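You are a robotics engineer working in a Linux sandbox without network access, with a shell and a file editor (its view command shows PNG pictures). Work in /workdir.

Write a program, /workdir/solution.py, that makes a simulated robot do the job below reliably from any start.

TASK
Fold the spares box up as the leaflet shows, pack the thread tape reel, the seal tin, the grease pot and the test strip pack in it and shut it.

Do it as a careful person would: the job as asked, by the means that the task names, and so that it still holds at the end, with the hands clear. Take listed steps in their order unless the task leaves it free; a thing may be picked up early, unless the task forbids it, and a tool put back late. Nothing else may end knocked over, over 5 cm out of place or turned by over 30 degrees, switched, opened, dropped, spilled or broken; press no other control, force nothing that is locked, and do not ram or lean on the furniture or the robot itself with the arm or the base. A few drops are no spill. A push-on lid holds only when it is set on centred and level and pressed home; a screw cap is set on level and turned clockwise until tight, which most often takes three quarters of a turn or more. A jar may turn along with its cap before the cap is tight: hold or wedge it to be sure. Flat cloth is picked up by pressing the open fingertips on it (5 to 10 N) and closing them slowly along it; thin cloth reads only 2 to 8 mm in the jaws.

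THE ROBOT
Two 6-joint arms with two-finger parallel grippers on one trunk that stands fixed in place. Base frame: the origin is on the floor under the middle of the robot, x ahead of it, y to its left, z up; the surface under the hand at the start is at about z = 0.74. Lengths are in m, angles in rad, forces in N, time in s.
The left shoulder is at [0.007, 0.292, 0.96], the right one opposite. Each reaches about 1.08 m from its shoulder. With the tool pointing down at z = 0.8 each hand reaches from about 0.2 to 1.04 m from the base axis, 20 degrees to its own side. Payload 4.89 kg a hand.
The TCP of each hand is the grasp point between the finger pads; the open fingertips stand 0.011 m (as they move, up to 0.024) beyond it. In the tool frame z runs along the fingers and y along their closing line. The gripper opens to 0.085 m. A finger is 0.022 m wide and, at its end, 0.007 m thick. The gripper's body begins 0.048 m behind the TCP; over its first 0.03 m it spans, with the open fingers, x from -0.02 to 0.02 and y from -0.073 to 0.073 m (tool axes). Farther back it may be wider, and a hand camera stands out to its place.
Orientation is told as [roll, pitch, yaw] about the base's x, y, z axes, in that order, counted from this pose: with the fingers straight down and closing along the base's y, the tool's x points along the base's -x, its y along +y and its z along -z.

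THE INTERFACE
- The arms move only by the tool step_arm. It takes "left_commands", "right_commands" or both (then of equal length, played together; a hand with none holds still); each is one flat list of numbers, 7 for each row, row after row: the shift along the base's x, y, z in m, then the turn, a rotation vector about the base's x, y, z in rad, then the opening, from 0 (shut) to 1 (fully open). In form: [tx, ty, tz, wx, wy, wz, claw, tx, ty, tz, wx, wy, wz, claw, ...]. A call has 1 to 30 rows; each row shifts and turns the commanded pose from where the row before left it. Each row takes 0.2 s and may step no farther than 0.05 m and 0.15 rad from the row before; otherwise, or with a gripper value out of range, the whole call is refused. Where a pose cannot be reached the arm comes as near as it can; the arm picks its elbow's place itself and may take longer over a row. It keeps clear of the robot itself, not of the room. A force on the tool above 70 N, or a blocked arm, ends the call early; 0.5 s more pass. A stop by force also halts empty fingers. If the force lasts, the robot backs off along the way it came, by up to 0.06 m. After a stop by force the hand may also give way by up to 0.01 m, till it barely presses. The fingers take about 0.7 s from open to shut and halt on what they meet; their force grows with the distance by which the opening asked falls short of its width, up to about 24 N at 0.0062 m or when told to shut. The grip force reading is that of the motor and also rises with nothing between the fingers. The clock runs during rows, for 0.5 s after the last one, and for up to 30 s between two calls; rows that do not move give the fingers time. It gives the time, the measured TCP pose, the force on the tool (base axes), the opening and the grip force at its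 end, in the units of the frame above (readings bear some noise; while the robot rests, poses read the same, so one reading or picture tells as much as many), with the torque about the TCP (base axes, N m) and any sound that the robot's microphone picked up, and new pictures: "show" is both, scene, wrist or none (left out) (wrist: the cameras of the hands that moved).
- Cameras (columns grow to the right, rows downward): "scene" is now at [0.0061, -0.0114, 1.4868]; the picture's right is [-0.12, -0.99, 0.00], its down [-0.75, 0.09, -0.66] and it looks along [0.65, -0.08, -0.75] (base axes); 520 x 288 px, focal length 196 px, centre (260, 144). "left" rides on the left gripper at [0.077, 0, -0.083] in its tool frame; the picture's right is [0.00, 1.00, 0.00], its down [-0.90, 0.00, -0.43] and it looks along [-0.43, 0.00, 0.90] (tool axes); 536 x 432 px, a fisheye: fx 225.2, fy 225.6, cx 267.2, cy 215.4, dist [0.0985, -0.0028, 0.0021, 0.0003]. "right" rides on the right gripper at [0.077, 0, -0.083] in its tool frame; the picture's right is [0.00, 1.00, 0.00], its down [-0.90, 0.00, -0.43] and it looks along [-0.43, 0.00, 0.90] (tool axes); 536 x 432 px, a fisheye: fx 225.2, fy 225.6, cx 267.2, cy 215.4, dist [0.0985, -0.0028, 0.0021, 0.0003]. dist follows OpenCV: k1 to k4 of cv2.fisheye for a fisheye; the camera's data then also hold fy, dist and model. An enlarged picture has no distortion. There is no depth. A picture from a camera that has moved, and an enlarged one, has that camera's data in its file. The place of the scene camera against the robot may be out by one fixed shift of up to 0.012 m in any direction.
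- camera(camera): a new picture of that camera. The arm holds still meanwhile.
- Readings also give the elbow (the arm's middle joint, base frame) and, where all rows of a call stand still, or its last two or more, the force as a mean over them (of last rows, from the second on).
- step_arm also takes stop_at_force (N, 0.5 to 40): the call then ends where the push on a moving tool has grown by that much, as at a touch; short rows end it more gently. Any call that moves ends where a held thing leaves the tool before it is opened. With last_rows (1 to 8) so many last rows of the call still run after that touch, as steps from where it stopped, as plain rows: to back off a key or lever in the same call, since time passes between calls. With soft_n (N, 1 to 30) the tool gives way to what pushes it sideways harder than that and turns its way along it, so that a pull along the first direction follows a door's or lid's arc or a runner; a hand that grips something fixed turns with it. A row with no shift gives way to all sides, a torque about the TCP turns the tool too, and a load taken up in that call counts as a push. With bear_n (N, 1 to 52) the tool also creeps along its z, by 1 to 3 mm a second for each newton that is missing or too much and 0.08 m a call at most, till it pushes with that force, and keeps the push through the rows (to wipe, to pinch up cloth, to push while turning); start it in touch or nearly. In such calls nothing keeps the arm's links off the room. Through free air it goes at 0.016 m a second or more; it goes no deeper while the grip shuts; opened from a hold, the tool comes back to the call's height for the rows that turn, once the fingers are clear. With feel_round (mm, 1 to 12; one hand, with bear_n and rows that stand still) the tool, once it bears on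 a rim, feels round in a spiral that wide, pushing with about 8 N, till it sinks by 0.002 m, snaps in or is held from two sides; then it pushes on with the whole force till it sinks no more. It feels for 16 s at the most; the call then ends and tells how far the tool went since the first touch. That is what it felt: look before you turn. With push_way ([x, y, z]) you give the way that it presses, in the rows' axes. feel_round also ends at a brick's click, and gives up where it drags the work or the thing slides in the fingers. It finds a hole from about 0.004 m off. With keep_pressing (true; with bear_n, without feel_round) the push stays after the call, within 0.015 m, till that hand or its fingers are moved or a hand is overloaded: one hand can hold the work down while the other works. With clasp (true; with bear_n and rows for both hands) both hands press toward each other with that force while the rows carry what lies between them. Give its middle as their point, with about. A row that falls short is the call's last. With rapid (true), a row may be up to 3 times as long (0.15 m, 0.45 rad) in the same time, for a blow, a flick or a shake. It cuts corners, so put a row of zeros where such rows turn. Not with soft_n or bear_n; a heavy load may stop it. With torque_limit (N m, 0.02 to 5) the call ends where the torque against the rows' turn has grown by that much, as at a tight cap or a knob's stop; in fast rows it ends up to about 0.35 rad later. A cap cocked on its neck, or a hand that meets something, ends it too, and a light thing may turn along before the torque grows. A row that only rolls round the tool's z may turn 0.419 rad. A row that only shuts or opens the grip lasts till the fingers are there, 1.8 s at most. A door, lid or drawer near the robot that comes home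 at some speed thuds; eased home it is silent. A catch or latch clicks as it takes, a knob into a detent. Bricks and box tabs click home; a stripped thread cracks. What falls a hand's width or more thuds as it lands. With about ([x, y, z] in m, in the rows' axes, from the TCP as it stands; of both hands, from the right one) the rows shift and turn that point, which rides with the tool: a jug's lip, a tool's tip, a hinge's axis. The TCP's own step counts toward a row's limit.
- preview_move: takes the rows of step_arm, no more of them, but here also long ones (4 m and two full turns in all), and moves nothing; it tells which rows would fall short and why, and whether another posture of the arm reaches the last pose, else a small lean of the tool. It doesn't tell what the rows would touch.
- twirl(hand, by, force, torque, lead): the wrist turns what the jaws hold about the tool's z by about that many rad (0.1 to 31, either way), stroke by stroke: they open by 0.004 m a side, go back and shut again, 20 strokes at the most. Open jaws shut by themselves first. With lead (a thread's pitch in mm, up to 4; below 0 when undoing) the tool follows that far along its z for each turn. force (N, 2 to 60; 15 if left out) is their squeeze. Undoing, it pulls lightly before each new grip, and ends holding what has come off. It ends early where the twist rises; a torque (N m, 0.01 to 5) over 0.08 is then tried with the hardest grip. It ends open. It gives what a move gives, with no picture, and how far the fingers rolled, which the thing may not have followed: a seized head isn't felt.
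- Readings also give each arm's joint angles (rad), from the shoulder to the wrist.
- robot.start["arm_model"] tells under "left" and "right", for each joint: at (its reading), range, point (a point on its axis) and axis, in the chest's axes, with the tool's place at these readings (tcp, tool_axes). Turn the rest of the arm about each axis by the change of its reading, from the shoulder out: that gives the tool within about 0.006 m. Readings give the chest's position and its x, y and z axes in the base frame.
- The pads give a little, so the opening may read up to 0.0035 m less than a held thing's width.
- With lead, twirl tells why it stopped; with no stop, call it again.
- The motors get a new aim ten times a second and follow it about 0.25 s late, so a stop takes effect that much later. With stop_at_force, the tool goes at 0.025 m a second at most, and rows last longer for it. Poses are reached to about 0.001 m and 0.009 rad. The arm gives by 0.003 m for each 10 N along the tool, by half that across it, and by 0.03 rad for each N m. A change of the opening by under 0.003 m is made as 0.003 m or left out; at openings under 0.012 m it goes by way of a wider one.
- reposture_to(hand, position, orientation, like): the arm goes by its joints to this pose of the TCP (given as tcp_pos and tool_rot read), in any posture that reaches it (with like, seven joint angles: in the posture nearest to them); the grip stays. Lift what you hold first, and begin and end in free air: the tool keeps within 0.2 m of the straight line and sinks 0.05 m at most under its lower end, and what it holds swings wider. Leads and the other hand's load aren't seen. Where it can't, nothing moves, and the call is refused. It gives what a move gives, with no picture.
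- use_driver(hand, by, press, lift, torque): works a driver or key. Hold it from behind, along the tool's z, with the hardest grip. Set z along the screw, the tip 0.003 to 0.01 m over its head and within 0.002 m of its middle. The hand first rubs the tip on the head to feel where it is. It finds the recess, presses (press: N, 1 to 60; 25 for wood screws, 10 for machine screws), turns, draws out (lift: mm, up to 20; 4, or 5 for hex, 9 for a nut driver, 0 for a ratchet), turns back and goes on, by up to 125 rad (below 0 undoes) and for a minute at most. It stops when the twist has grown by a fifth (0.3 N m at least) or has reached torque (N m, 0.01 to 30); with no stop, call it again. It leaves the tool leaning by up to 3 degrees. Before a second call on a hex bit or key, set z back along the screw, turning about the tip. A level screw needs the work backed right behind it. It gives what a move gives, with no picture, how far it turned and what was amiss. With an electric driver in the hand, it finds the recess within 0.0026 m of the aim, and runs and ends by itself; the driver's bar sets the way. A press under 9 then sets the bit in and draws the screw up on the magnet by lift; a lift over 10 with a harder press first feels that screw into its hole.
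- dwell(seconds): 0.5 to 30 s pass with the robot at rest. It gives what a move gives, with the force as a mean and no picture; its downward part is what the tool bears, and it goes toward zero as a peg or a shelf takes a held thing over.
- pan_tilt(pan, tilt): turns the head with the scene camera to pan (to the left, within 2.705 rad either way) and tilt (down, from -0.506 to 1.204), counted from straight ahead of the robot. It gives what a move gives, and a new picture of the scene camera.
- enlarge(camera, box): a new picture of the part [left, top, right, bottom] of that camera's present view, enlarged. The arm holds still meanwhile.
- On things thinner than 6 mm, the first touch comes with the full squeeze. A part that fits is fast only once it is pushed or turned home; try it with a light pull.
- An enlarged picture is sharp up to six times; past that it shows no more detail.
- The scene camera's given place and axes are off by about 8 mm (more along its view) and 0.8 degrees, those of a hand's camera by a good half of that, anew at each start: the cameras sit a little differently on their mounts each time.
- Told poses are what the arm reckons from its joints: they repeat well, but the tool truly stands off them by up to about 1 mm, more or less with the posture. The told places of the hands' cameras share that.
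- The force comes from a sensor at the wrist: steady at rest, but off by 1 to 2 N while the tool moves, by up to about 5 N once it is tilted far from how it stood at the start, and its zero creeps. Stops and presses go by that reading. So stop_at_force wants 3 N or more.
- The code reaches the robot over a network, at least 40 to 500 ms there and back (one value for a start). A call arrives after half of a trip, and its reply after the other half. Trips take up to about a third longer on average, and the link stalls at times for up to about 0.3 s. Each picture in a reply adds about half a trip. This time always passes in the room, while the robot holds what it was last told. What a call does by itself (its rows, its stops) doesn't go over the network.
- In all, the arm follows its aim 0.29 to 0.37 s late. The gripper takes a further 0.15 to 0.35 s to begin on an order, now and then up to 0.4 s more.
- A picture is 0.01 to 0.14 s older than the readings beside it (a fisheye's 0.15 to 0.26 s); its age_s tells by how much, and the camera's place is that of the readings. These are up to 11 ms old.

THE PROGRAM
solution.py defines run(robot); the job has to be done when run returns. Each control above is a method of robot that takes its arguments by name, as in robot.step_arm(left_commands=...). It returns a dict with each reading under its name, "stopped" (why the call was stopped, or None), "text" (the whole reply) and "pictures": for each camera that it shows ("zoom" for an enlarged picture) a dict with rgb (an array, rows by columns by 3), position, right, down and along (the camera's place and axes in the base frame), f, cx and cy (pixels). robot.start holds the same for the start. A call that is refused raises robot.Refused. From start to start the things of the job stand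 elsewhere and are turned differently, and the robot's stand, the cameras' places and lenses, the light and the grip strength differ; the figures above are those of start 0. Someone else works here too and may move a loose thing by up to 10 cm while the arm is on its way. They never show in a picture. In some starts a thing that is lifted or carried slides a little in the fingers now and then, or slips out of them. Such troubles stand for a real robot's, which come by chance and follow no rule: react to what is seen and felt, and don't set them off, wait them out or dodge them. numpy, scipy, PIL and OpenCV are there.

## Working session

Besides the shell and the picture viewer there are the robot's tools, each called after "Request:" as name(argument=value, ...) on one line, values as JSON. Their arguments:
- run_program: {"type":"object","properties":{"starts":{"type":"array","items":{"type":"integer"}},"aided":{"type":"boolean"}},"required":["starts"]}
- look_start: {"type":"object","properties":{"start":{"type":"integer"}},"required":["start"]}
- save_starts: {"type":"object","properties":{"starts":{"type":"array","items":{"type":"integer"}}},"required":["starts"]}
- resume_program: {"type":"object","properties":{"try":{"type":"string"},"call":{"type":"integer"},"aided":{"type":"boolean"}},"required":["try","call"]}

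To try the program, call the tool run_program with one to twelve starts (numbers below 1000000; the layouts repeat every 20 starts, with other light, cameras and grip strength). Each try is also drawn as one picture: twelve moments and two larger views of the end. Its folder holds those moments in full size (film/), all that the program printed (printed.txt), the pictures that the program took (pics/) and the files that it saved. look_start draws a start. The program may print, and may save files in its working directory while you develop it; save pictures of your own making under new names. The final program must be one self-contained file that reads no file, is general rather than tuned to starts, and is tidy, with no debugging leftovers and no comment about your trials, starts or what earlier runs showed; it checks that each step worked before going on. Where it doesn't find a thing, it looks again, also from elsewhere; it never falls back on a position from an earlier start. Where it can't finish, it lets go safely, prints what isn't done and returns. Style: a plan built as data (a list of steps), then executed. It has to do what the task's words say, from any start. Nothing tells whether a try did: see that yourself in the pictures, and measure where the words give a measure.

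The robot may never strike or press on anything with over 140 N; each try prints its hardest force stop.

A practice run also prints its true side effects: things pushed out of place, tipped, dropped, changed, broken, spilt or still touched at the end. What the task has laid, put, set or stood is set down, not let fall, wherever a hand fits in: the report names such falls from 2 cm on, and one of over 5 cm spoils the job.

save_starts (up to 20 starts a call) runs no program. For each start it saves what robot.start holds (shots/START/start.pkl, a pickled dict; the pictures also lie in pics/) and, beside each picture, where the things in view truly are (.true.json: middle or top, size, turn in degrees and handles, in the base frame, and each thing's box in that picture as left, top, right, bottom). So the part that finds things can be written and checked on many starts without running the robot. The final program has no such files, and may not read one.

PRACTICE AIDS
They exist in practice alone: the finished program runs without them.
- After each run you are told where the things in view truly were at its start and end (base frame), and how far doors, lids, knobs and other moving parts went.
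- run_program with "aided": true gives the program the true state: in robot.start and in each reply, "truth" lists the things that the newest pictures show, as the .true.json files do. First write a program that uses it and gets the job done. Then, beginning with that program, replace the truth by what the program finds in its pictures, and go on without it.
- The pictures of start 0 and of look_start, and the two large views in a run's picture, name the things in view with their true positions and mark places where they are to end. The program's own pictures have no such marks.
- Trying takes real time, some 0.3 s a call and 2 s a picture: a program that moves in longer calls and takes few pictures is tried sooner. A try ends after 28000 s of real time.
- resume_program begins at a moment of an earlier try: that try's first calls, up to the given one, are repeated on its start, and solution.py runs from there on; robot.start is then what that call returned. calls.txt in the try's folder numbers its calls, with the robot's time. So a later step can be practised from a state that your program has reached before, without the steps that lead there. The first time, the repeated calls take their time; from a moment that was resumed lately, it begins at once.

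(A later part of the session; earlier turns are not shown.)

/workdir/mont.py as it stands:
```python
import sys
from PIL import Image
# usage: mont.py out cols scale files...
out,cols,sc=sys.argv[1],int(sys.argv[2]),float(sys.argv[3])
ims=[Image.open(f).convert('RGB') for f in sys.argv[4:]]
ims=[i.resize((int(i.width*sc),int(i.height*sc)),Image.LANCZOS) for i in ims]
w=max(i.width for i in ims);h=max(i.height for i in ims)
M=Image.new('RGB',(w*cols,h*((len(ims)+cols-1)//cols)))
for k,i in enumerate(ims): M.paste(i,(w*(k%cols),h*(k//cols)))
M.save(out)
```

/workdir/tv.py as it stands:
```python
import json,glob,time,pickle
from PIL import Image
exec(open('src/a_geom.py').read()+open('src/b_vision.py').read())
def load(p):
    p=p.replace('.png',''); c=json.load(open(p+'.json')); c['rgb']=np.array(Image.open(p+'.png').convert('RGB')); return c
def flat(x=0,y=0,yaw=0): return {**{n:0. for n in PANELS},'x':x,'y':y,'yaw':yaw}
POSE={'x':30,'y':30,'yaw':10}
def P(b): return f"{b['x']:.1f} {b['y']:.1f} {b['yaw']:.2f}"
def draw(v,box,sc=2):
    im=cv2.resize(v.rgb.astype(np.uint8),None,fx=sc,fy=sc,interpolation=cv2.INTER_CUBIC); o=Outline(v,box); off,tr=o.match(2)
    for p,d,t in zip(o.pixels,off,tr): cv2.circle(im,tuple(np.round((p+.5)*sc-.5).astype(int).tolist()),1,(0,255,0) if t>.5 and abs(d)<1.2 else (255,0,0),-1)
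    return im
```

```bash
cd /workdir && cat src/c_arms.py src/e_plan.py
```

```text
# ------------------------------------------------------------------------------ moving

TIP = 24.0
FINGER = 11.0
FULL_OPENING = 85.0
ROW_TIME = 0.2
SHOULDER = 290.0


def pose(point, lean=(0, 0), spin=0.0, opening=0.0):
    """A hand: where its shut fingertips would be, its lean along x and y, its spin and its opening."""
    return np.array([*point, *lean[:2], spin, opening], float)


def shifted(p, shift):
    return p + pose(shift)


def turned(p, yaw):
    rot = turn(Z, yaw)
    return pose(rot @ p[:3], rot[:2, :2] @ p[3:5], p[5] + yaw, p[6])


def leaning(lean):
    return turn((-lean[1], lean[0], 0), 1)


def attitude(p):
    return leaning(p[3:5]) @ turn(Z, p[5])


def shortening(opening):
    """How far the fingertips draw back as the jaws open."""
    return 0.942 * (57.0 - np.sqrt(57.15 ** 2 - (opening / 2 - 5.1) ** 2))


def command_row(a, b):
    """The row of step_arm that leads from one pose to the next."""
    shift = b[:3] - a[:3] + TIP * (attitude(b) - attitude(a))[:, 2]
    rotation = Rotation.from_matrix(attitude(b) @ attitude(a).T).as_rotvec()
    return [float(v) for v in (*shift / 1000, *rotation, b[6] / FULL_OPENING)]


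def between(start, end, speed, rate):
    """Evenly spaced pairs of poses that lead both hands from `start` to `end`."""
    change = end - start
    seconds = max(np.linalg.norm(change[:, :3], axis=1).max() / speed,
                  *(np.degrees(Rotation.from_matrix(attitude(b) @ attitude(a).T).magnitude()) * 100 / rate
                    for part in (0, 0.5, 1) for a, b in zip(start + part * change, start + (part + 0.01) * change)))
    count = max(1, int(np.ceil(seconds / ROW_TIME - 1e-6)))
    pairs = np.linspace(start, end, count + 1)[1:]
    pairs[..., 6] = end[:, 6]
    return list(pairs)


class Arms:
    """Leads both hands through world poses."""

    def __init__(self, robot):
        self.robot, self.reply, self.clicks = robot, robot.start, 0
        self.aims = np.array([pose((0, 0, 0), opening=FULL_OPENING)] * 2)
        self.aims = np.array([self.measured(hand) for hand in HANDS])

    def aim(self, hand):
        return self.aims[HANDS.index(hand)]

    def measured(self, hand):
        rot = Rotation.from_euler("xyz", self.reply[hand + "_tool_rot"]).as_matrix()
        up, aim = rot[:, 2], self.aim(hand)
        lean = unit(up[:2]) * np.degrees(np.arctan2(np.hypot(*up[:2]), up[2]))
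        spun = leaning(lean).T @ rot
        spin = aim[5] + wrap(np.degrees(np.arctan2(spun[1, 0], spun[0, 0])) - aim[5])
        return pose(1000 * np.array(self.reply[hand + "_tcp_pos"]) - TABLE - TIP * up, lean, spin, aim[6])

    def opening(self, hand):
        return 1000 * self.reply[hand + "_opening"]

    def follow(self, paths, speed=200, rate=40, wait=0.0, **options):
        """Play each hand's list of poses. Tells whether a touch that was asked for ended it early."""
        pairs = [self.aims]
        for i in range(max(map(len, paths.values()))):
            end = [paths[hand][:i + 1][-1] if hand in paths else self.aim(hand) for hand in HANDS]
            pairs += between(pairs[-1], np.array(end), speed, rate)
        pairs = pairs[1:] + pairs[-1:] * round(wait / ROW_TIME)
        while pairs:
            batch = [self.aims] + pairs[:30]
            commands = {hand + "_commands": [v for a, b in zip(batch, batch[1:]) for v in command_row(a[k], b[k])]
                        for k, hand in enumerate(HANDS)}
            self.reply = self.robot.step_arm(**commands, **options)
            self.clicks += sum(line.count("click") for line in re.findall(r"heard:.*", self.reply["text"]))
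            short = re.search(r".*out of reach.*", self.reply["text"])
            stop = self.reply["stopped"] or short and short[0]
            if not stop:
                self.aims, pairs = batch[-1], pairs[30:]
                continue
            # A stop makes the measured poses the commanded ones.
            row = re.search(r"row (\d+)", stop)
            done = min(int(row[1]) if row else 1, len(batch) - 1)
            self.aims = batch[done]
            self.aims = np.array([self.measured(hand) for hand in HANDS])
            if "held thing" in stop:
                # Card that slides off an open finger is reported like this too, so the caller judges.
                pairs = between(self.aims, batch[done], 200, 40) + pairs[done:]
            elif "stop_at_force" in options and not short:
                return True
            else:
                raise Trouble(stop)
        return False


# ------------------------------------------------------------------------------ the plan

# A step is done by `action(job, *arguments)` while `hold` pins the card down. It has worked when
# the creases in `wanted` are seen within their ranges of angles.
Step = namedtuple("Step", "title action arguments hold wanted", defaults=((), None, None))


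def panel_step(name, hold, crease, width, bend, limits, ease=(0, 0)):
    hand = "left" if hold.hand == "right" else "right"
    return Step(f"fold the {name}", fold_panel, (name, hand, crease, width, bend, ease), hold, {name: limits})


def ear_step(name, hold, corner, bend, limits):
    hand = "left" if hold.hand == "right" else "right"
    return Step(f"fold the {name} in", fold_ear, (name, hand, corner, bend), hold, {name: limits})


RIGHT_ON_FLOOR, LEFT_ON_FLOOR = Hold("right", -25, 32), Hold("left", 22, 32)
LEFT_ON_FRONT_WALL, RIGHT_ON_LID, RIGHT_IN_BOX = Hold("left", -89, 32), Hold("right", 151, 28), Hold("right", 5, 28)

PLAN = [
    Step("find the blank and the spares", survey),
    Step("turn the blank square", square_up),
    Step("measure the blank", calibrate),
    panel_step("near side", RIGHT_ON_FLOOR, Crease(-HALF_WIDTH, 23, 180, 0), WALL, 152, (74, 92), (0, 6)),
    panel_step("far side", RIGHT_ON_FLOOR, Crease(HALF_WIDTH, 23, 0, 0), WALL, 152, (74, 92), (0, 6)),
    ear_step("far back ear", RIGHT_ON_FLOOR, (1, 1), 165, (85, 106)),
    ear_step("near back ear", RIGHT_ON_FLOOR, (-1, 1), 165, (85, 106)),
    ear_step("far front ear", LEFT_ON_FLOOR, (1, -1), 148, (68, 94)),
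    ear_step("near front ear", LEFT_ON_FLOOR, (-1, -1), 148, (68, 94)),
    panel_step("inner wall", LEFT_ON_FRONT_WALL, Crease(0, -122, -90, 90), 47.5, 134, (58, 90), (0, -15)),
    Step("raise the front wall", raise_front_wall, (), LEFT_ON_FLOOR, {"front wall": (25, 62)}),
    Step("roll the inner wall over and lock its tabs", roll_over, (), LEFT_ON_FLOOR, {"front wall": (82, 96)}),
    panel_step("near wing", RIGHT_ON_LID, Crease(-LID_HALF, 202, 180, 0), 35.7, 167, (86, 104), (0, 6)),
    panel_step("far wing", RIGHT_ON_LID, Crease(LID_HALF, 202, 0, 0), 35.7, 167, (86, 104), (0, 6)),
    panel_step("flap", RIGHT_ON_LID, Crease(0, FLAP_CREASE, 90, -90), 38, 113, (50, 76)),
    Step("raise the back wall", raise_back_wall, (), RIGHT_IN_BOX, {"back wall": (25, 60)}),
    *(Step(f"pack the {name}", pack, (name,)) for name in ITEMS),
    Step("shut the lid", shut, (), None, {"back wall": (80, 96), "lid": (84, 100)}),
]
TRIES = 3


def let_go(job):
    """Set down whatever is carried and take both hands off the work."""
    if job.carried:
        set_down(job)
    job.held = None
    for hand in HANDS:
        opening = job.arms.opening(hand)
        loose = opened(job.aim(hand), min(opening + 12, FULL_OPENING) if opening > 1.5 else 0)
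        job.go(hand, [loose], wait=0.6)
        job.go(hand, [shifted(loose, max(90 - loose[2], 20) * attitude(loose)[:, 2])], speed=100)
        if job.goal is not None:
            job.travel({hand: ASIDE[hand]})


def has_worked(job, step):
    """A second look, with the hands out of the way."""
    try:
        job.check(step.wanted or {})
    except Trouble:
        return False
    return bool(step.wanted)


def carry_out(job, step):
    """Do a step and check it, trying again where that fails. Tells whether it worked."""
    for _ in range(TRIES):
        try:
            job.hold(step.hold)
            step.action(job, *step.arguments)
            if step.wanted:
                job.check(step.wanted)
            return True
        except (Trouble, job.arms.robot.Refused) as trouble:
            print(f"{step.title}: {trouble}")
        try:
            let_go(job)
        except (Trouble, job.arms.robot.Refused) as trouble:
            print(f"letting go: {trouble}")
        if has_worked(job, step):
            return True
    return False


def run(robot):
    job = Job(robot)
    for number, step in enumerate(PLAN):
        if not carry_out(job, step):
            print("Not done: " + "; ".join(left.title for left in PLAN[number:]) + ".")
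            return
    print("The box is folded, packed and shut.")
```

```bash
cd /workdir && cat src/d_job.py
```

```text
# ------------------------------------------------------------------------------ the work place

Hold = namedtuple("Hold", "hand y lean")
ASIDE = {"left": pose((0, 300, 170), (0, 15), -90), "right": pose((0, -190, 130), (0, -15), 90)}
ROUGH_POSE = {"x": 30, "y": 30, "yaw": 10}
NEAR_POSE = {"x": 8, "y": 8, "yaw": 3}
MIDDLE = 59.0


class Job:
    """What is known of the box and the spares, and moves and looks in the box's frame."""

    def __init__(self, robot):
        self.arms, self.eyes = Arms(robot), Eyes(robot)
        self.box = dict.fromkeys(("x", "y", "yaw", *PANELS), 0.0)
        self.spares, self.bends = {}, {}
        self.goal = self.held = self.carried = None

    def world(self, p):
        return shifted(turned(p, self.box["yaw"]), (self.box["x"], self.box["y"], 0))

    def local(self, p):
        return turned(shifted(p, (-self.box["x"], -self.box["y"], 0)), -self.box["yaw"])

    def point(self, x, y, z):
        return self.world(pose((x, y, z)))[:3]

    def aim(self, hand):
        return self.local(self.arms.aim(hand))

    def tip(self, hand):
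        return self.local(self.arms.measured(hand))[:3]

    def force(self, hand):
        return np.array(self.arms.reply[hand + "_contact_force"]) @ turn(Z, self.box["yaw"])

    def move(self, paths, **how):
        return self.arms.follow({hand: [self.world(p) for p in path] for hand, path in paths.items()}, **how)

    def go(self, hand, path, **how):
        return self.move({hand: path}, **how)

    def travel(self, targets, height=78):
        """Take hands straight up, across and straight down to their targets."""
        def raised(p):
            return shifted(p, max(height - p[2], 0) * Z)

        self.move({hand: [raised(self.aim(hand)), raised(p), p] for hand, p in targets.items()})

    def hold(self, hold):
        """Pin the card to the table with one hand's shut fingers, or with none."""
        if hold == self.held:
            return
        if self.held and (not hold or hold.hand != self.held.hand):
            self.travel({self.held.hand: ASIDE[self.held.hand]})
        self.held = None
        if hold:
            side = SIDE[hold.hand]
            above = pose((0, hold.y, 20), (0, side * hold.lean), -90 * side)
            self.travel({hold.hand: above})
            self.go(hold.hand, [shifted(above, (-5, 0, -30))], speed=30)
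            if self.force(hold.hand)[2] < 20 or self.tip(hold.hand)[2] > 13:
                raise Trouble("the holding hand did not come to rest on the card")
            self.held = hold
            self.look()

    def find_box(self, middle, half, yaws=range(-180, 180, 5)):
        """Search an enlarged scene picture for the box. Gives it and the share of its edges seen."""
        view = self.eyes.close_up(np.array([*middle[:2], 0]), 1.2 * half + 330)
        return fit_box([view], search_box(view, self.box, middle[:2], (half, half), yaws), ROUGH_POSE, (12, 8, 5, 3))

    def look(self, *creases):
        """Bring the box's place up to date, and measure the named creases afresh."""
        def settle(box):
            box = fit_box(views, box, NEAR_POSE, (8, 5, 3))[0]
            for name in creases:
                box[name] = scan_crease(views, box, name, range(-3, 125, 3))
            return fit_box(views, box, {**NEAR_POSE, **{name: 4 for name in PANELS if box[name] > 15}}, (4, 3, 2))

        views = [self.eyes.close_up(self.point(0, MIDDLE, 20), 270), *map(self.eyes.view, HANDS)]
        fits = [settle(self.box)]
        if fits[0][1] < 0.35:
            fits.append(settle(self.find_box(self.point(0, 0, 0), 140, self.box["yaw"] + np.arange(-45, 46, 3))[0]))
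        box, share = max(fits, key=lambda fit: fit[1])
        if share < 0.25:
            raise Trouble("the box does not look as it should")
        self.box = box

    def check(self, wanted):
        """Look whether each crease stands within its wanted range of angles."""
        self.box.update({name: np.mean(limits) for name, limits in wanted.items()})
        self.look(*wanted)
        for name, (low, high) in wanted.items():
            if not low <= self.box[name] <= high:
                raise Trouble(f"the {name} stands at {self.box[name]:.0f} degrees")


# ------------------------------------------------------------------------------ getting ready

def survey(job):
    """Find the blank, the spares and the mat, and choose a spot with room to fold."""
    job.box, share = job.find_box((640, 30), 260)
    if share < 0.2:
        raise Trouble("the flat box was not found")
    middle = job.point(0, MIDDLE, 0)
    learn_cast(job.eyes.overview, job.box)
    for name in ITEMS:
        find_spare(job, name)
    tray = np.mean([seen.point for seen in job.spares.values()], axis=0)
    mat = find_mat(job.eyes.close_up(middle, 450)) or middle[0]
    x = np.clip(620, mat - 35, mat + 35)
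    job.goal = np.array([x, max(30, tray[1] + np.sqrt(max(460 ** 2 - (x - tray[0]) ** 2, 0))), 0])


def square_up(job):
    """Drag and turn the blank under a fingertip of each hand, till its lid points to the left.

    The card slips under the fingers, so they go farther than it has to.
    """
    def fingers(places):
        return {hand: [pose(middle + turn(Z, yaw) @ (0, reach, z), lean) for middle, yaw, z in places]
                for hand, reach, lean in (("left", 141, 15 * heading(150)), ("right", -154, 12 * heading(-135)))}

    for _ in range(8):
        middle, yaw = job.point(0, MIDDLE, 0), wrap(job.box["yaw"])
        if abs(yaw) < 6 and np.linalg.norm(job.goal - middle) < 20:
            return
        swing = np.clip(-yaw, -72, 72)
        first, last = np.clip((yaw - 0.17 * swing, yaw + 1.17 * swing), -110, 60)
        end = middle + (job.goal - middle) / 0.88
        job.arms.follow(fingers([(middle, first, 70)]))
        job.box = job.find_box(middle, 160)[0]
        if np.linalg.norm(job.point(0, MIDDLE, 0) - middle) < 20 and abs(wrap(job.box["yaw"] - yaw)) < 8:
            job.arms.follow(fingers([(middle, first, 12)]))
            job.arms.follow(fingers([(middle, first, -8)]), speed=30, wait=0.2)
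            job.arms.follow(fingers([(end, a, -8) for a in np.linspace(first, last, 12)]), speed=120)
            job.arms.follow(fingers([(end, last, 70)]))
            job.box = job.find_box(end, 160)[0]
    raise Trouble("the blank could not be turned square")


def calibrate(job):
    """See the flat blank from five places, which gives its exact pose and each camera's error."""
    views = []
    for x, y, z, lean, spin, opening in ((60, 150, 160, 0, 0, FULL_OPENING), (0, 120, 130, 15, -110, 0)):
        job.move({hand: [pose((x, MIDDLE + side * y, z), (0, side * lean), side * spin, opening)]
                  for hand, side in SIDE.items()}, wait=0.4)
        views += map(job.eyes.view, HANDS)
    job.box = job.find_box(job.point(0, 0, 0), 140)[0]
    scene = job.eyes.close_up(job.point(0, MIDDLE, 0), 280)
    errors = [camera.error for camera in job.eyes.cameras.values()]
    box = search_box(views[0], job.box, job.point(0, 0, 0)[:2], (50, 50), [job.box["yaw"]])
    scene.camera.error[:3] += ((box["x"], box["y"], 0) - job.point(0, 0, 0)) @ scene.told_axes
    box, share = fit_box([*views, scene], box, ROUGH_POSE, (16, 12, 8, 5, 3, 3, 2), errors)
    if share < 0.55:
        for error in errors:
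            error[:] = 0
        raise Trouble("the cameras do not agree on where the blank lies")
    job.box = box
    for view in (*views[:2], scene):
        learn_cast(view, box)


# ------------------------------------------------------------------------------ folding

class Crease(namedtuple("Crease", "x y azimuth spin")):
    """Poses of shut fingers whose side works on a panel; flat, the panel lies toward `azimuth`."""

    def at(self, out, z, tilt=0.0, ease=(0, 0), opening=0.0):
        """The fingers' inner corner `out` beyond the crease and at height z, leaning outward by `tilt`."""
        way = heading(self.azimuth)
        lean = tilt * way[:2] + ease
        return pose((self.x, self.y, z) + out * way + FINGER * leaning(lean) @ way, lean, self.spin, opening)

    def arc(self, radius, angles, tilt=0.0, ease=(0, 0)):
        """The corner on the panel's outer face as that swings through the angles."""
        half = CARD / 2
        return [self.at(r * cos(a) + half * sin(a), half + r * sin(a) - half * cos(a), tilt, ease)
                for r, a in np.broadcast(radius, angles)]


def bend_for(job, name, bend):
    """Card springs back, so it is bent past its place; farther each time that it came back too far."""
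    job.bends[name] = job.bends[name] + 9 * (job.box[name] > 0.3 * bend) if name in job.bends else bend
    return job.bends[name]


def pry(job, hand, crease, width):
    """Get a flat panel's edge off the table: press on its cut edge and take it up by friction."""
    at, way, bite = crease.at, heading(crease.azimuth), 8.0
    idle = job.force(hand)
    job.go(hand, [at(width + 8, -2.2)], speed=25, wait=0.2)
    table = job.tip(hand)[2] - 0.3
    # An arm that pulls toward its own shoulder rides up as it gives.
    outward = job.tip(hand) - job.local(pose((0, SIDE[hand] * SHOULDER, 0)))[:3]
    ride = 0.33 * bite * way @ unit(outward)
    z = table - max(ride, ride / 2)
    approach, edge = [at(width + 7, table), at(width, table)], width
    for _ in range(3):
        radius = edge - bite
        job.go(hand, approach + [at(radius, z, 2)], speed=30, wait=0.4)
        approach, edge = [], (job.tip(hand) - at(0, 0)[:3]) @ way
        if (job.force(hand) - idle) @ way > 14.5:
            break
    job.go(hand, [at(radius, z + 1, 2), at(radius, z + 3, 2)], speed=10)
    lift = [shifted(p, (z + 1.4) * Z) for p in crease.arc(radius, range(5, 51, 5), 2)]
    job.go(hand, lift, speed=25, wait=1.0)
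    job.go(hand, [at(width + 3, radius * sin(50))], speed=60)
    job.box["x"], job.box["y"] = job.point(*-np.clip(width - edge - 1, 0, 6) * way)[:2]


def fold_panel(job, name, hand, crease, width, bend, ease):
    """Raise a panel off the table, bend it over and wait for the crease to set."""
    at, radius = crease.at, 0.73 * width
    bend = bend_for(job, name, bend)
    job.travel({hand: at(width + 8, 20)})
    job.go(hand, [at(width + 8, 8)], wait=0.2)
    if job.box[name] < 10:
        pry(job, hand, crease, width)
    under = [at(width + 5, 2), at(width - 4, 2), at(0.6 * width, 0.45 * width)]
    job.go(hand, under + crease.arc(radius, np.linspace(62, bend, 9), ease=ease), speed=60, wait=4.6)
    job.go(hand, crease.arc(radius, np.linspace(bend, 0.37 * bend, 6), ease=ease) + [at(width, 80, ease=ease)], speed=100)


def fold_ear(job, name, hand, corner, bend):
    """Sweep an ear round its upright crease; `corner` gives the signs of x and y there."""
    (sx, sy), radius = corner, 36.0
    slope = job.box[PANELS[name].parent] + 3
    pivot = np.array([sx * HALF_WIDTH, sy * 68, 0]) + 6 * sx * cos(slope) * X
    upright = pose(9 * Z, (0, 8 * SIDE[hand]), 0 if hand == "left" else 90)

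    def at(angle):
        along = sy * cos(angle) * Y - sx * sin(slope) * sin(angle) * X
        normal = sy * sin(angle) * Y + sx * sin(slope) * cos(angle) * X
        clearance = CARD / 2 + np.abs(normal @ attitude(upright)[:, :2]) @ (FINGER, FINGER + 1)
        return shifted(upright, pivot + radius * along + clearance * normal)

    bend = bend_for(job, name, bend)
    job.travel({hand: shifted(at(0), 22 * sx * X)})
    job.go(hand, [at(a) for a in np.linspace(0, bend, 11)], speed=70, wait=3.6)
    back = [at(a) for a in np.linspace(bend, 0.4 * bend, 6)]
    job.go(hand, back + [shifted(back[-1], 72 * Z)], speed=100)


def raise_front_wall(job):
    """Lift the front wall by the corner that the creased inner wall makes, and push it upright."""
    front = Crease(0, -HALF_DEPTH, -90, 90)
    job.travel({"right": front.at(88, 6)})
    job.go("right", [front.at(62, -0.3), front.at(47, -0.6)], speed=40, wait=0.2)
    job.go("right", front.arc(47, (10, 20, 30, 40)), speed=30)
    job.go("right", [front.at(20, 32), front.at(4, 32)], speed=40, wait=1)
    job.go("right", [front.at(30, 27), front.at(70, 30, 10), front.at(95, 60, 20)], speed=80)


def jaws(outer, inner):
    """The open right hand astride the front wall; its fingertips as (beyond the crease, height)."""
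    (out, z), (across, rise) = np.mean([outer, inner], axis=0), np.subtract(inner, outer)
    opening = np.hypot(across, rise)
    p = pose((-30, -HALF_DEPTH - out, z), (-8, -np.degrees(np.arctan2(rise, -across))), 0, opening)
    p[5] = p[4] / 14
    return shifted(p, -shortening(opening) * attitude(p)[:, 2])


def roll_over(job):
    """One finger backs the front wall while the other curls the inner wall down over the ears;
    then the left hand presses on the wall top, so that the tabs drop into their slots."""
    def presser(z):
        return pose((55, -70, z), (15, 18), -135)

    clamp = jaws((1, 15), (-7, 15))
    job.travel({"right": jaws((85, 35), (53, 73))}, height=60)
    job.go("right", [jaws((65, 22), (36, 63)), jaws((30, 25), (1, 66))], speed=60)
    job.go("right", [jaws((5, 33), (-24, 72)), jaws((3, 31), (-29, 61)),
                     jaws((1, 30), (-31, 52)), jaws((0, 27), (-30, 42))], speed=30, rate=20)
    job.go("right", [jaws((0, 24), (-25, 32)), jaws((0, 22), (-19, 25)),
                     jaws((0, 19), (-13, 20)), clamp], speed=15, rate=20, wait=0.6)
    job.held, job.arms.clicks = None, 0
    job.travel({"left": shifted(job.aim("left"), (45, 10, 95))})
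    job.go("left", [shifted(presser(85), (15, 60, 0)), presser(66)])
    for _ in range(3):
        job.go("left", [presser(37)], speed=25, wait=0.2)
        job.go("right", [jaws((5, 15), (-12, 15))], wait=1.2)
        if job.arms.clicks:
            break
        job.go("left", [presser(45)], speed=25)
        job.go("right", [clamp], wait=1.2)
    job.go("right", [jaws((9, 15), (-16, 15))], wait=0.8)
    job.go("left", [presser(85), shifted(presser(110), 150 * Y)])
    job.travel(ASIDE)
    job.box.update(dict.fromkeys(("near side", "far side", "near front ear", "far front ear", "wall top", "inner wall"), 89))


def raise_back_wall(job):
    """Lift the lid by a wing, then push from behind till the back wall stands against the ears."""
    def wing(angle, opening=0.0, back=0.0):
        p = pose((0, HALF_DEPTH, 1.5) + turn(X, angle) @ (-76, 115, 15), (3, 25 - angle), -90, opening)
        return shifted(p, back * attitude(p)[:, 2])

    if job.box["back wall"] < 14:
        job.travel({"left": wing(0, 30, 60)})
        job.go("left", [wing(0, 30)], speed=100)
        job.go("left", [wing(0)], wait=0.8)
        job.go("left", [wing(a) for a in range(5, 56, 5)], rate=30, wait=1.0)
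        job.go("left", [wing(a) for a in range(50, 24, -5)], rate=30)
        job.go("left", [wing(25, 30)], wait=0.6)
        job.go("left", [wing(25, 30, 70), BACK.at(200, 150, 30)])
        job.check({"back wall": (14, 32)})
    job.go("left", [BACK.at(200, 150, 30), BACK.at(200, 35, 30), BACK.at(155, 38, 35)])
    job.go("left", BACK.arc((150, 148, 145, 130, 110, 90, 75), (25, 40, 55, 68, 80, 86, 91), 35), speed=120, wait=3)
    job.go("left", BACK.arc((110, 145, 160, 220), (75, 55, 33, 30), 35), speed=150)


BACK = Crease(0, HALF_DEPTH, 90, -90)


# ------------------------------------------------------------------------------ packing

TRAY = 4.0
GRIP_HEIGHT = 8.0


def find_spare(job, name):
    """Look for a spare where it was last seen, then over the whole right half of the table."""
    def views():
        if name in job.spares:
            yield job.eyes.close_up(job.spares[name].point, 260), job.spares[name].point
        for point in ((620, -350, 0), (800, -350, 0), (620, -50, 0), (450, -350, 0)):
            yield job.eyes.close_up(np.array(point), 330), point
        for point in ((620, -350, 200), (620, -150, 200)):
            job.travel({"right": job.local(pose(point, opening=FULL_OPENING))})
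            yield job.eyes.view("right"), point

    for view, point in views():
        seen = find_item(view, ITEMS[name], point[:2], (240, 240), TRAY)
        if seen:
            job.spares[name] = seen
            return seen
    raise Trouble(f"the {name} was not found")


def grip_for(job, name):
    """The right hand on a spare: across the pack's width, or where a round thing has most room."""
    item, seen = ITEMS[name], job.spares[name]
    others = np.array([other.point for n, other in job.spares.items() if n != name])

    def room(spin):
        tips = seen.point + np.outer((-1, 1), (item.size[0] / 2 + 15) * heading(spin + 90))
        return min(np.linalg.norm(others[:, None] - tips, axis=2).min(), 60) - 0.05 * abs(spin - item.spin)

    spin = max(range(0, 136, 15), key=room) if item.size[0] == item.size[1] else 45 + wrap(seen.yaw - 45, 180)
    return job.local(pose((*seen.point[:2], GRIP_HEIGHT - shortening(item.size[0])), spin=spin))


def opened(p, opening):
    return np.array([*p[:6], opening])


def sight(job, name):
    """Hover over a spare till the hand's camera sees it right below."""
    seen = job.spares[name]
    for _ in range(4):
        job.travel({"right": opened(shifted(grip_for(job, name), 70 * Z), FULL_OPENING)}, height=70)
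        job.go("right", [job.aim("right")], wait=0.2)
        closer = find_item(job.eyes.view("right"), ITEMS[name], seen.point[:2], (150, 150), TRAY)
        job.spares[name] = closer or find_spare(job, name)
        if closer and np.linalg.norm(closer.point - seen.point) < 15:
            return grip_for(job, name)
        seen = job.spares[name]
    raise Trouble(f"the {name} was not seen from close by")


def set_down(job):
    """Lower the carried spare till it rests on something, let go and rise."""
    width, above = ITEMS[job.carried].size[0], job.aim("right")
    lowest = GRIP_HEIGHT - TRAY - shortening(width)
    job.go("right", [shifted(above, (lowest - above[2]) * Z)], speed=25, stop_at_force=5)
    free = opened(job.aim("right"), width + 8)
    job.go("right", [free], wait=0.8)
    job.carried = None
    job.go("right", [shifted(free, (75 - free[2]) * Z)], speed=120)


def is_inside(job, seen):
    return seen is not None and np.all(np.abs(job.local(pose(seen.point))[:2]) < (58, 48))


def pack(job, name):
    """Take a spare, carry it low over the front wall and set it down on the box's floor."""
    item = ITEMS[name]
    width = item.size[0]

    def carry(path, **how):
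        job.go("right", [opened(p, width - 10) for p in path], **how)
        job.carried = name if abs(job.arms.opening("right") - width) < 6 else None
        if not job.carried:
            raise Trouble(f"the {name} is not in the hand")

    grip = sight(job, name)
    job.go("right", [opened(shifted(grip, z * Z), width + 22) for z in (60, 25)])
    if job.go("right", [opened(grip, width + 22)], speed=25, stop_at_force=6) and job.tip("right")[2] > grip[2] + 4:
        raise Trouble(f"the fingers came down on something by the {name}")
    carry([grip], wait=0.8)
    carry([shifted(grip, 28 * Z)], speed=80)
    job.look()
    place = pose((*item.place, grip[2]), spin=item.spin)
    before = shifted(place, (0, -HALF_DEPTH - 60 - place[1], 60))
    carry([before if grip[1] < before[1] else shifted(grip, 60 * Z), shifted(place, 60 * Z), shifted(place, 24 * Z)], speed=150)
    set_down(job)
    job.go("right", [opened(job.aim("right"), FULL_OPENING)], wait=0.4)
    seen = find_item(job.eyes.view("right"), item, job.point(0, 0, 0)[:2], (100, 100), CARD)
    job.spares[name] = seen or job.spares[name]
    if not is_inside(job, seen):
        raise Trouble(f"the {name} is not seen in the box")


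# ------------------------------------------------------------------------------ shutting

def shut(job):
    """Push the lid over against the right hand, tuck its flap in behind the front wall and press it home."""
    def front(out, z, tilt):
        return Crease(0, 0, -90, 90).at(out, z, tilt, opening=51)

    def lid(*angles):
        return [shifted(BACK.arc(26 + 0.35 * a, [90 + a], 35 - 0.08 * a)[0], (0, -0.5, WALL)) for a in angles]

    job.travel({"right": front(110, 70, 35)})
    job.look()
    job.go("right", [front(90, 36, 35), front(72, 36, 35)])
    if job.box["lid"] < 20:
        upright = BACK.arc((220, 155, 145, 130, 110, 90, 75), (30, 30, 55, 68, 80, 86, 92), 35)
    else:
        upright = BACK.arc((120, 70, 50, 46, 44), (30, 25, 50, 70, 88), 35)
    job.go("left", upright, speed=90)
    job.go("left", lid(10, 20, 30, 40, 50, 60, 67), speed=40, wait=0.2)
    job.go("right", [front(100, 45, 25), front(100, 60, 0)], speed=60)
    job.box["back wall"] = 90
    job.check({"lid": (58, 76)})
    job.go("right", [front(80, 56, 0), front(70, 53, 0), front(58, 55, 20)], speed=30, wait=0.2)
    job.go("left", lid(72, 77), speed=20, wait=0.4)
    job.go("right", [front(85, 60, 25), front(85, 36, 35), front(74, 36, 35)], speed=60)
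    job.go("left", lid(83, 89), speed=20, wait=5)
    job.go("left", [BACK.at(-50, 110, 28)], speed=20)
    job.go("right", [front(110, 70, 35)])
    job.move({hand: [ASIDE[hand]] for hand in HANDS}, wait=4)
```

```bash
cd /workdir && ls runs | tail -15 && cat lg.sh && cat lk.py && ./lg.sh 042 14 16 17 && ls runs/042_start14*/pics | tail -40
```

```text
039_start16
039_start19
039_start4
039_start5
040_start9
041_start0
041_start14
041_start17
041_start5
041_start9
042_start0
042_start14
042_start17
042_start5
043_start5
#!/bin/sh
# lg.sh run start fromstep tostep
awk -v a=$3 -v b=$4 '/^STEP/{p=($2>=a&&$2<=b)} p' runs/$1_start$2/log.txt | sed 's/^  *//' | cut -c1-${5:-190}
import sys,os
exec(open('tv.py').read())
def get(run):
    d=glob.glob(f'runs/{run}')[0]; L=pickle.load(open(d+'/looks.pkl','rb')); fs=sorted(glob.glob(d+'/pics/*.png')); 
    tri=[fs[i:i+3] for i in range(len(fs)-2) if [f.split('_')[-1] for f in fs[i:i+3]]==['zoom.png','left.png','right.png'] and not (i+3<len(fs) and fs[i+3].endswith('left.png'))]
    tri=tri[-len(L):]; assert len(tri)==len(L),(len(tri),len(L))
    for l,t in zip(L,tri): l['files']=t
    return L
CAST={}
def cams(l):
    C={c:Camera() for c in ('scene','left','right')}; d=os.path.dirname(l['files'][0])
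    for c in C:
        C[c].error=l['before']['errors'][c].copy()
        if 'casts' in l['before']: C[c].cast=l['before']['casts'][c]; continue
        if (d,c) not in CAST:
            f=sorted(glob.glob(d+f"/*{c.replace('scene','zoom')}.png")); f=f[1] if c!='scene' else get(d.split('/')[1])[0]['files'][0]
            learn_cast(View(load(f),C[c]),l['before']['box']); CAST[d,c]=C[c].cast
        C[c].cast=CAST[d,c]
    return C
def views(l): return [View(load(f),c) for f,c in zip(l['files'],cams(l).values())]
if __name__=='__main__':
    L=get(sys.argv[1]); rows=[]
    for n in sys.argv[2:]:
        l=min(L,key=lambda l:abs(l['n']+3-int(n))); V=views(l); b=fit_box(V,l['truth'] or l['before']['box'],POSE)[0]
        ims=[draw(v,b,1.2) for v in V]; h=max(i.shape[0] for i in ims); rows.append(np.hstack([np.pad(i,((0,h-i.shape[0]),(0,0),(0,0))) for i in ims]))
    w=max(r.shape[1] for r in rows); Image.fromarray(np.vstack([np.pad(r,((0,0),(0,w-r.shape[1]),(0,0))) for r in rows])).save('v/a.png')
STEP 16 pack the seal tin #201 t356
look[0.42, 0.45] #226 at 547 88 -1 err 0.9 1.3 -0.0 LFE=90(82) RFE=90(82) WT=93(85) LW=92 RW=93
look[0.44, 0.46] #251 at 547 88 -1 err 0.9 1.0 -0.1 LFE=90(81) RFE=90(82) WT=93(85)
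look[0.44, 0.46] #276 at 547 88 -1 err 1.0 1.5 -0.1 LFE=90(81) RFE=90(81) WT=93(85)
end[0.44, 0.46] #276 at 547 88 -1 err 1.0 1.5 -0.1 LFE=90(81) RFE=90(81) WT=93(85)
item [ 117. -395.   13.] tilt 0 yaw 59.0 seen err [1. 4.]
270_right.json
270_right.png
271_zoom.json
271_zoom.png
274_right.json
274_right.png
275_zoom.json
275_zoom.png
278_right.json
278_right.png
279_zoom.json
279_zoom.png
287_zoom.json
287_zoom.png
288_left.json
288_left.png
289_right.json
289_right.png
292_right.json
292_right.png
293_zoom.json
293_zoom.png
296_right.json
296_right.png
297_zoom.json
297_zoom.png
300_right.json
300_right.png
301_zoom.json
301_zoom.png
304_right.json
304_right.png
305_zoom.json
305_zoom.png
313_zoom.json
313_zoom.png
314_left.json
314_left.png
315_right.json
315_right.png
```

```bash
cd /workdir && python3 mont.py v/a.png 2 1 runs/042_start14/pics/300_right.png runs/042_start14/pics/301_zoom.png && cat tv.py
```

```text
import json,glob,time,pickle
from PIL import Image
exec(open('src/a_geom.py').read()+open('src/b_vision.py').read())
def load(p):
    p=p.replace('.png',''); c=json.load(open(p+'.json')); c['rgb']=np.array(Image.open(p+'.png').convert('RGB')); return c
def flat(x=0,y=0,yaw=0): return {**{n:0. for n in PANELS},'x':x,'y':y,'yaw':yaw}
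POSE={'x':30,'y':30,'yaw':10}
def P(b): return f"{b['x']:.1f} {b['y']:.1f} {b['yaw']:.2f}"
def draw(v,box,sc=2):
    im=cv2.resize(v.rgb.astype(np.uint8),None,fx=sc,fy=sc,interpolation=cv2.INTER_CUBIC); o=Outline(v,box); off,tr=o.match(2)
    for p,d,t in zip(o.pixels,off,tr): cv2.circle(im,tuple(np.round((p+.5)*sc-.5).astype(int).tolist()),1,(0,255,0) if t>.5 and abs(d)<1.2 else (255,0,0),-1)
    return im
```

View /workdir/v/a.png

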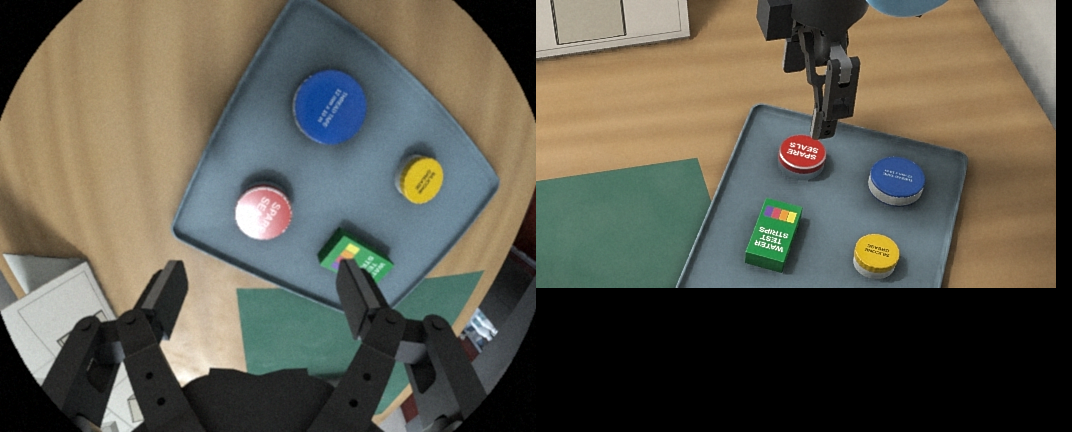

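```bash
cd /workdir && for s in "042 0" "042 14" "042 17" "042 5" "041 5" "041 9"; do echo "== $s"; ./lg.sh $s 10 11 170 | head -34; done
```

```text
== 042 0
STEP 10 raise the front wall #102 t173
#104 L[-1.4,21.9,8.1] F[-1,1,41] o0
look[0.59, 0.6] #107 at 621 98 1 err -0.7 -1.5 -0.5 WT=9(0) IW=67(77)
#109 R[2.4,-135.8,0.0] F[-1,-19,2] o0
#110 R[2.2,-122.9,32.5] F[0,-13,5] o0
look[0.57, 0.62] #115 at 621 99 1 err -0.7 -0.6 -0.5 FW=42 WT=9(0) IW=67(75)
STEP 11 roll the inner wall over and lock its tabs #115 t190
| 118 stopped in row 13 (right hand): the held thing left the tool; the commanded pose is now the measured one
#119 R[-28.4,-56.6,34.0] F[3,-2,1] o36
#120 R[-28.6,-61.6,28.9] F[0,13,25] o24
| 123 heard: click, click
#123 L[55.5,-69.4,52.8] F[-10,6,36] o0
look[0.52, 0.58] #130 at 622 98 0 err -0.6 -0.2 0.5 LS=90 RS~90 LFE=90 RFE=90 FW=89 WT=94(89) IW=85(89)
== 042 14
STEP 10 raise the front wall #109 t184
#111 L[-1.1,21.0,8.0] F[-1,-1,46] o0
look[0.57, 0.59] #114 at 549 89 0 err 0.6 0.7 -0.4 WT=8(0) IW=68(77)
#116 R[0.7,-137.4,0.3] F[1,-24,5] o0
#117 R[0.5,-124.5,32.9] F[-2,-15,7] o0
#118 R[-0.1,-87.2,32.2] F[1,-3,0] o0
look[0.55, 0.61] #122 at 549 90 0 err 0.6 1.4 -0.4 FW=43 WT=8(0) IW=69(76)
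STEP 11 roll the inner wall over and lock its tabs #122 t202
#125 R[-30.3,-57.8,42.2] F[-3,-8,18] o36
#126 R[-30.2,-63.0,32.9] F[-4,8,35] o24
| 129 heard: click, click
#129 L[55.9,-71.2,52.3] F[-9,4,34] o0
look[0.51, 0.58] #136 at 551 90 -1 err 0.3 0.4 0.2 LS=90 RS~90 LFE=90 RFE=90(84) FW=89 WT=94(89) IW=86
== 042 17
STEP 10 raise the front wall #103 t189
#105 L[-1.8,20.1,7.8] F[-6,3,37] o0
look[0.52, 0.52] #108 at 694 27 4 err -0.3 -0.2 -0.3 WT=46(0) IW=27(74)
#110 R[0.4,-133.0,-0.1] F[1,-9,1] o0
#111 R[-0.3,-121.4,30.0] F[0,-6,-1] o0
#112 R[-0.4,-87.8,32.1] F[1,-4,1] o0
look[0.52, 0.55] #116 at 694 27 4 err -0.2 -0.0 -0.4 RS=77 FW=42(47) WT=43(0) IW=27(73)
STEP 11 roll the inner wall over and lock its tabs #116 t209
| 119 stopped in row 12 (right hand): the held thing left the tool; the commanded pose is now the measured one
#120 R[-30.4,-55.6,35.4] F[2,-2,5] o34
#121 R[-30.7,-63.2,26.2] F[-3,5,23] o18
#124 L[54.8,-70.0,51.8] F[-10,3,30] o0
#125 R[-30.6,-66.0,16.2] F[-1,2,4] o22
#126 L[55.7,-70.3,51.7] F[-4,1,15] o0
#127 R[-30.6,-66.0,16.3] F[-3,1,5] o22
#128 L[55.8,-70.4,51.5] F[-8,3,30] o0
#129 R[-30.6,-66.2,16.4] F[-2,1,4] o22
#130 L[55.7,-70.2,51.7] F[-4,1,15] o0
#131 R[-30.6,-66.2,16.4] F[-3,1,6] o22
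#132 L[55.8,-70.3,51.5] F[-8,3,31] o0
#133 R[-30.6,-66.2,16.4] F[-2,1,4] o22
#134 L[55.8,-70.1,51.6] F[-4,1,16] o0
#135 R[-30.5,-66.2,16.4] F[0,2,5] o22
#138 R[-1.5,-189.6,130.0] F[0,0,0] o16
look[0.04, 0.07, 0.11, 0.11, 0.11] #142 at 643 -131 92 err 50.8 158.0 -88.4 LS=90 RS=90 LFE=90 RFE=90 FW=89 WT=79(89) IW=89
#148 R[-1.3,-189.7,129.9] F[0,0,0] o14
look[0.05, 0.08, 0.12, 0.11, 0.09] #152 at 645 -134 92 err 48.8 161.0 -88.4 WT=78(89)
#154 L[-2.1,21.6,5.4] F[-3,2,36] o0
look[0.07, 0.1, 0.12, 0.07, 0.11] #158 at 645 -134 92 err 48.8 161.0 -88.4 WT=78(89)
#159 L[-2.1,21.6,5.4] F[-3,2,36] o0
look[0.03, 0.04, 0.12, 0.04, 0.05] #168 at 631 -142 90 err 62.8 169.0 -86.4 LS=84(89) RS=82(89) LFE=82(89) RFE=81(89) FW=50(89) WT=57(89) IW=52(89)
#170 L[-1.9,21.8,5.3] F[-3,1,33] o0
look[0.05, 0.07, 0.13, 0.07, 0.08] #174 at 631 -142 90 err 62.8 169.0 -86.4 RFE=81(89) FW=50(89) WT=57(89) IW=52(89)
#175 L[-1.9,21.8,5.3] F[-2,1,34] o0
== 042 5
== 041 5
STEP 10 raise the front wall #108 t182
#110 L[-1.0,20.9,7.6] F[-1,0,39] o0
look[0.36, 0.44] #113 at 670 -5 -1 err -0.7 -0.5 0.9 LS=81 RS=79 LFE=81 RFE=80 LBE=93 RBE=92 IW=73
#115 R[0.3,-136.7,0.2] F[-1,-20,3] o0
#116 R[0.6,-123.9,33.1] F[-1,-14,5] o0
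look[0.46, 0.49] #121 at 670 -4 -1 err -0.6 -0.0 0.9 LS=79 RS=77 LFE=81 RFE=80 LBE=93 RBE=92 FW=42 IW=74
STEP 11 roll the inner wall over and lock its tabs #121 t200
| 124 stopped in row 13 (right hand): the held thing left the tool; the commanded pose is now the measured one
#125 R[-30.3,-56.5,34.4] F[3,-4,3] o34
#126 R[-30.7,-64.1,24.6] F[-6,8,19] o18
#129 L[55.6,-67.4,52.7] F[-7,4,37] o0
| 131 right hand out of reach, approached as far as the arm can: row 2 (row 2: the arm would meet the other arm; short by 0.02 m and 0.0 rad)
#131 L[55.0,-66.8,76.1] F[0,0,0] o0 R[-30.7,-67.1,57.4] F[1,0,-1] o20
look[0.23, 0.25, 0.23, 0.27] #135 at 668 -7 1 err 4.3 2.8 1.8 LS=87(78) RS=87(79) LFE=89(79) RFE=89(82) LBE=93 RBE=92 FW=86(92) WT=49(-3) IW=88(105)
OVERRIDE ['x', 'near side', 'far side', 'near front ear', 'far front ear', 'wall top', 'inner wall']
#136 L[52.9,-69.4,76.2] F[0,0,0] o12 R[-32.6,-65.4,57.6] F[1,0,0] o32
#137 L[52.6,-64.1,95.4] F[0,0,0] o12 R[-32.6,-70.4,77.1] F[0,0,0] o32
| 138 left hand out of reach, approached as far as the arm can: row 2 (row 2: the arm would meet the other arm; short by 0.012 m and 0.017 rad)
| 138 right hand out of reach, approached as far as the arm can: row 2 (row 2: the arm would meet the other arm; short by 0.011 m and 0.017 rad)
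#138 L[43.3,-67.3,84.9] F[1,0,1] o0 R[-28.1,-68.5,67.5] F[1,0,0] o0
look[0.35, 0.48] #141 at 668 -3 1 err -1.3 -0.4 0.2 LS=83 RS=83 LFE=82(89) RFE=82(89) LBE=93 RBE=92 FW=52(88) WT=39(49) IW=73(88)
OVERRIDE ['near front ear', 'far front ear', 'front wall', 'wall top', 'inner wall']
| 142 left hand out of reach, approached as far as the arm can: row 2 (row 2: the arm would meet the other arm; short by 0.036 m and 0.035 rad)
#142 L[46.4,-66.9,84.9] F[1,0,1] o0
| 143 left hand out of reach, approached as far as the arm can: row 1 (row 1: the arm would meet the other arm; short by 0.005 m and 0.0 rad)
#143 L[46.4,-66.9,84.9] F[0,0,0] o0
#144 L[46.4,-66.9,84.9] F[0,0,1] o12 R[-24.9,-70.0,67.5] F[1,0,0] o12
#145 L[47.1,7.8,203.4] F[0,-1,0] o12 R[-25.0,-75.1,86.7] F[1,0,0] o12
#146 L[51.8,211.7,269.3] F[0,0,0] o0 R[-31.5,-68.6,67.9] F[1,1,0] o0
look[0.57, 0.63] #149 at 668 -3 1 err 0.4 -0.3 0.2 LS=83 RS=83 LFE=82 RFE=82 LBE=93 RBE=92 FW=52 WT=39 IW=73
#150 L[52.2,-67.2,115.8] F[0,0,1] o0
#151 L[47.5,-66.2,85.1] F[0,0,1] o0
#152 L[47.5,-66.2,85.2] F[0,0,1] o12 R[-33.1,-69.0,67.9] F[1,1,0] o12
#153 L[48.2,8.1,204.5] F[0,0,0] o12 R[-34.0,-73.7,87.0] F[1,0,0] o12
== 041 9
STEP 10 raise the front wall #100 t197
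#102 L[-2.1,22.5,8.2] F[-2,3,41] o0
look[0.44, 0.45] #105 at 597 -25 0 err 0.2 -1.7 -0.2 LS=82 RS=80 LFE=80 RFE=80 LBE=93 RBE=93 IW=74
#107 R[-0.4,-135.9,0.3] F[-1,-20,7] o0
#108 R[-0.3,-123.9,32.4] F[0,-15,7] o0
look[0.44, 0.48] #113 at 597 -25 0 err 0.2 -1.0 -0.3 LS=79 RS=78 LFE=80 RFE=80 LBE=93 RBE=93 FW=42 IW=75
STEP 11 roll the inner wall over and lock its tabs #113 t220
#115 R[-29.9,-84.3,43.4] F[-1,-1,3] o50
| 116 stopped in row 13 (right hand): the held thing left the tool; the commanded pose is now the measured one
#117 R[-29.5,-56.1,36.0] F[0,-2,8] o33
#118 R[-29.4,-63.6,26.5] F[-2,9,26] o17
| 121 heard: click, click
#121 L[55.7,-67.3,51.6] F[-9,6,38] o0
look[0.4, 0.54] #126 at 599 -26 0 err -0.2 -1.6 -0.4 LS=89 RS=89 LFE=90(80) RFE=90(81) LBE=93 RBE=93 FW=89 WT=87(-3) IW=92(69)
OVERRIDE ['near front ear', 'far front ear', 'wall top', 'inner wall']
```

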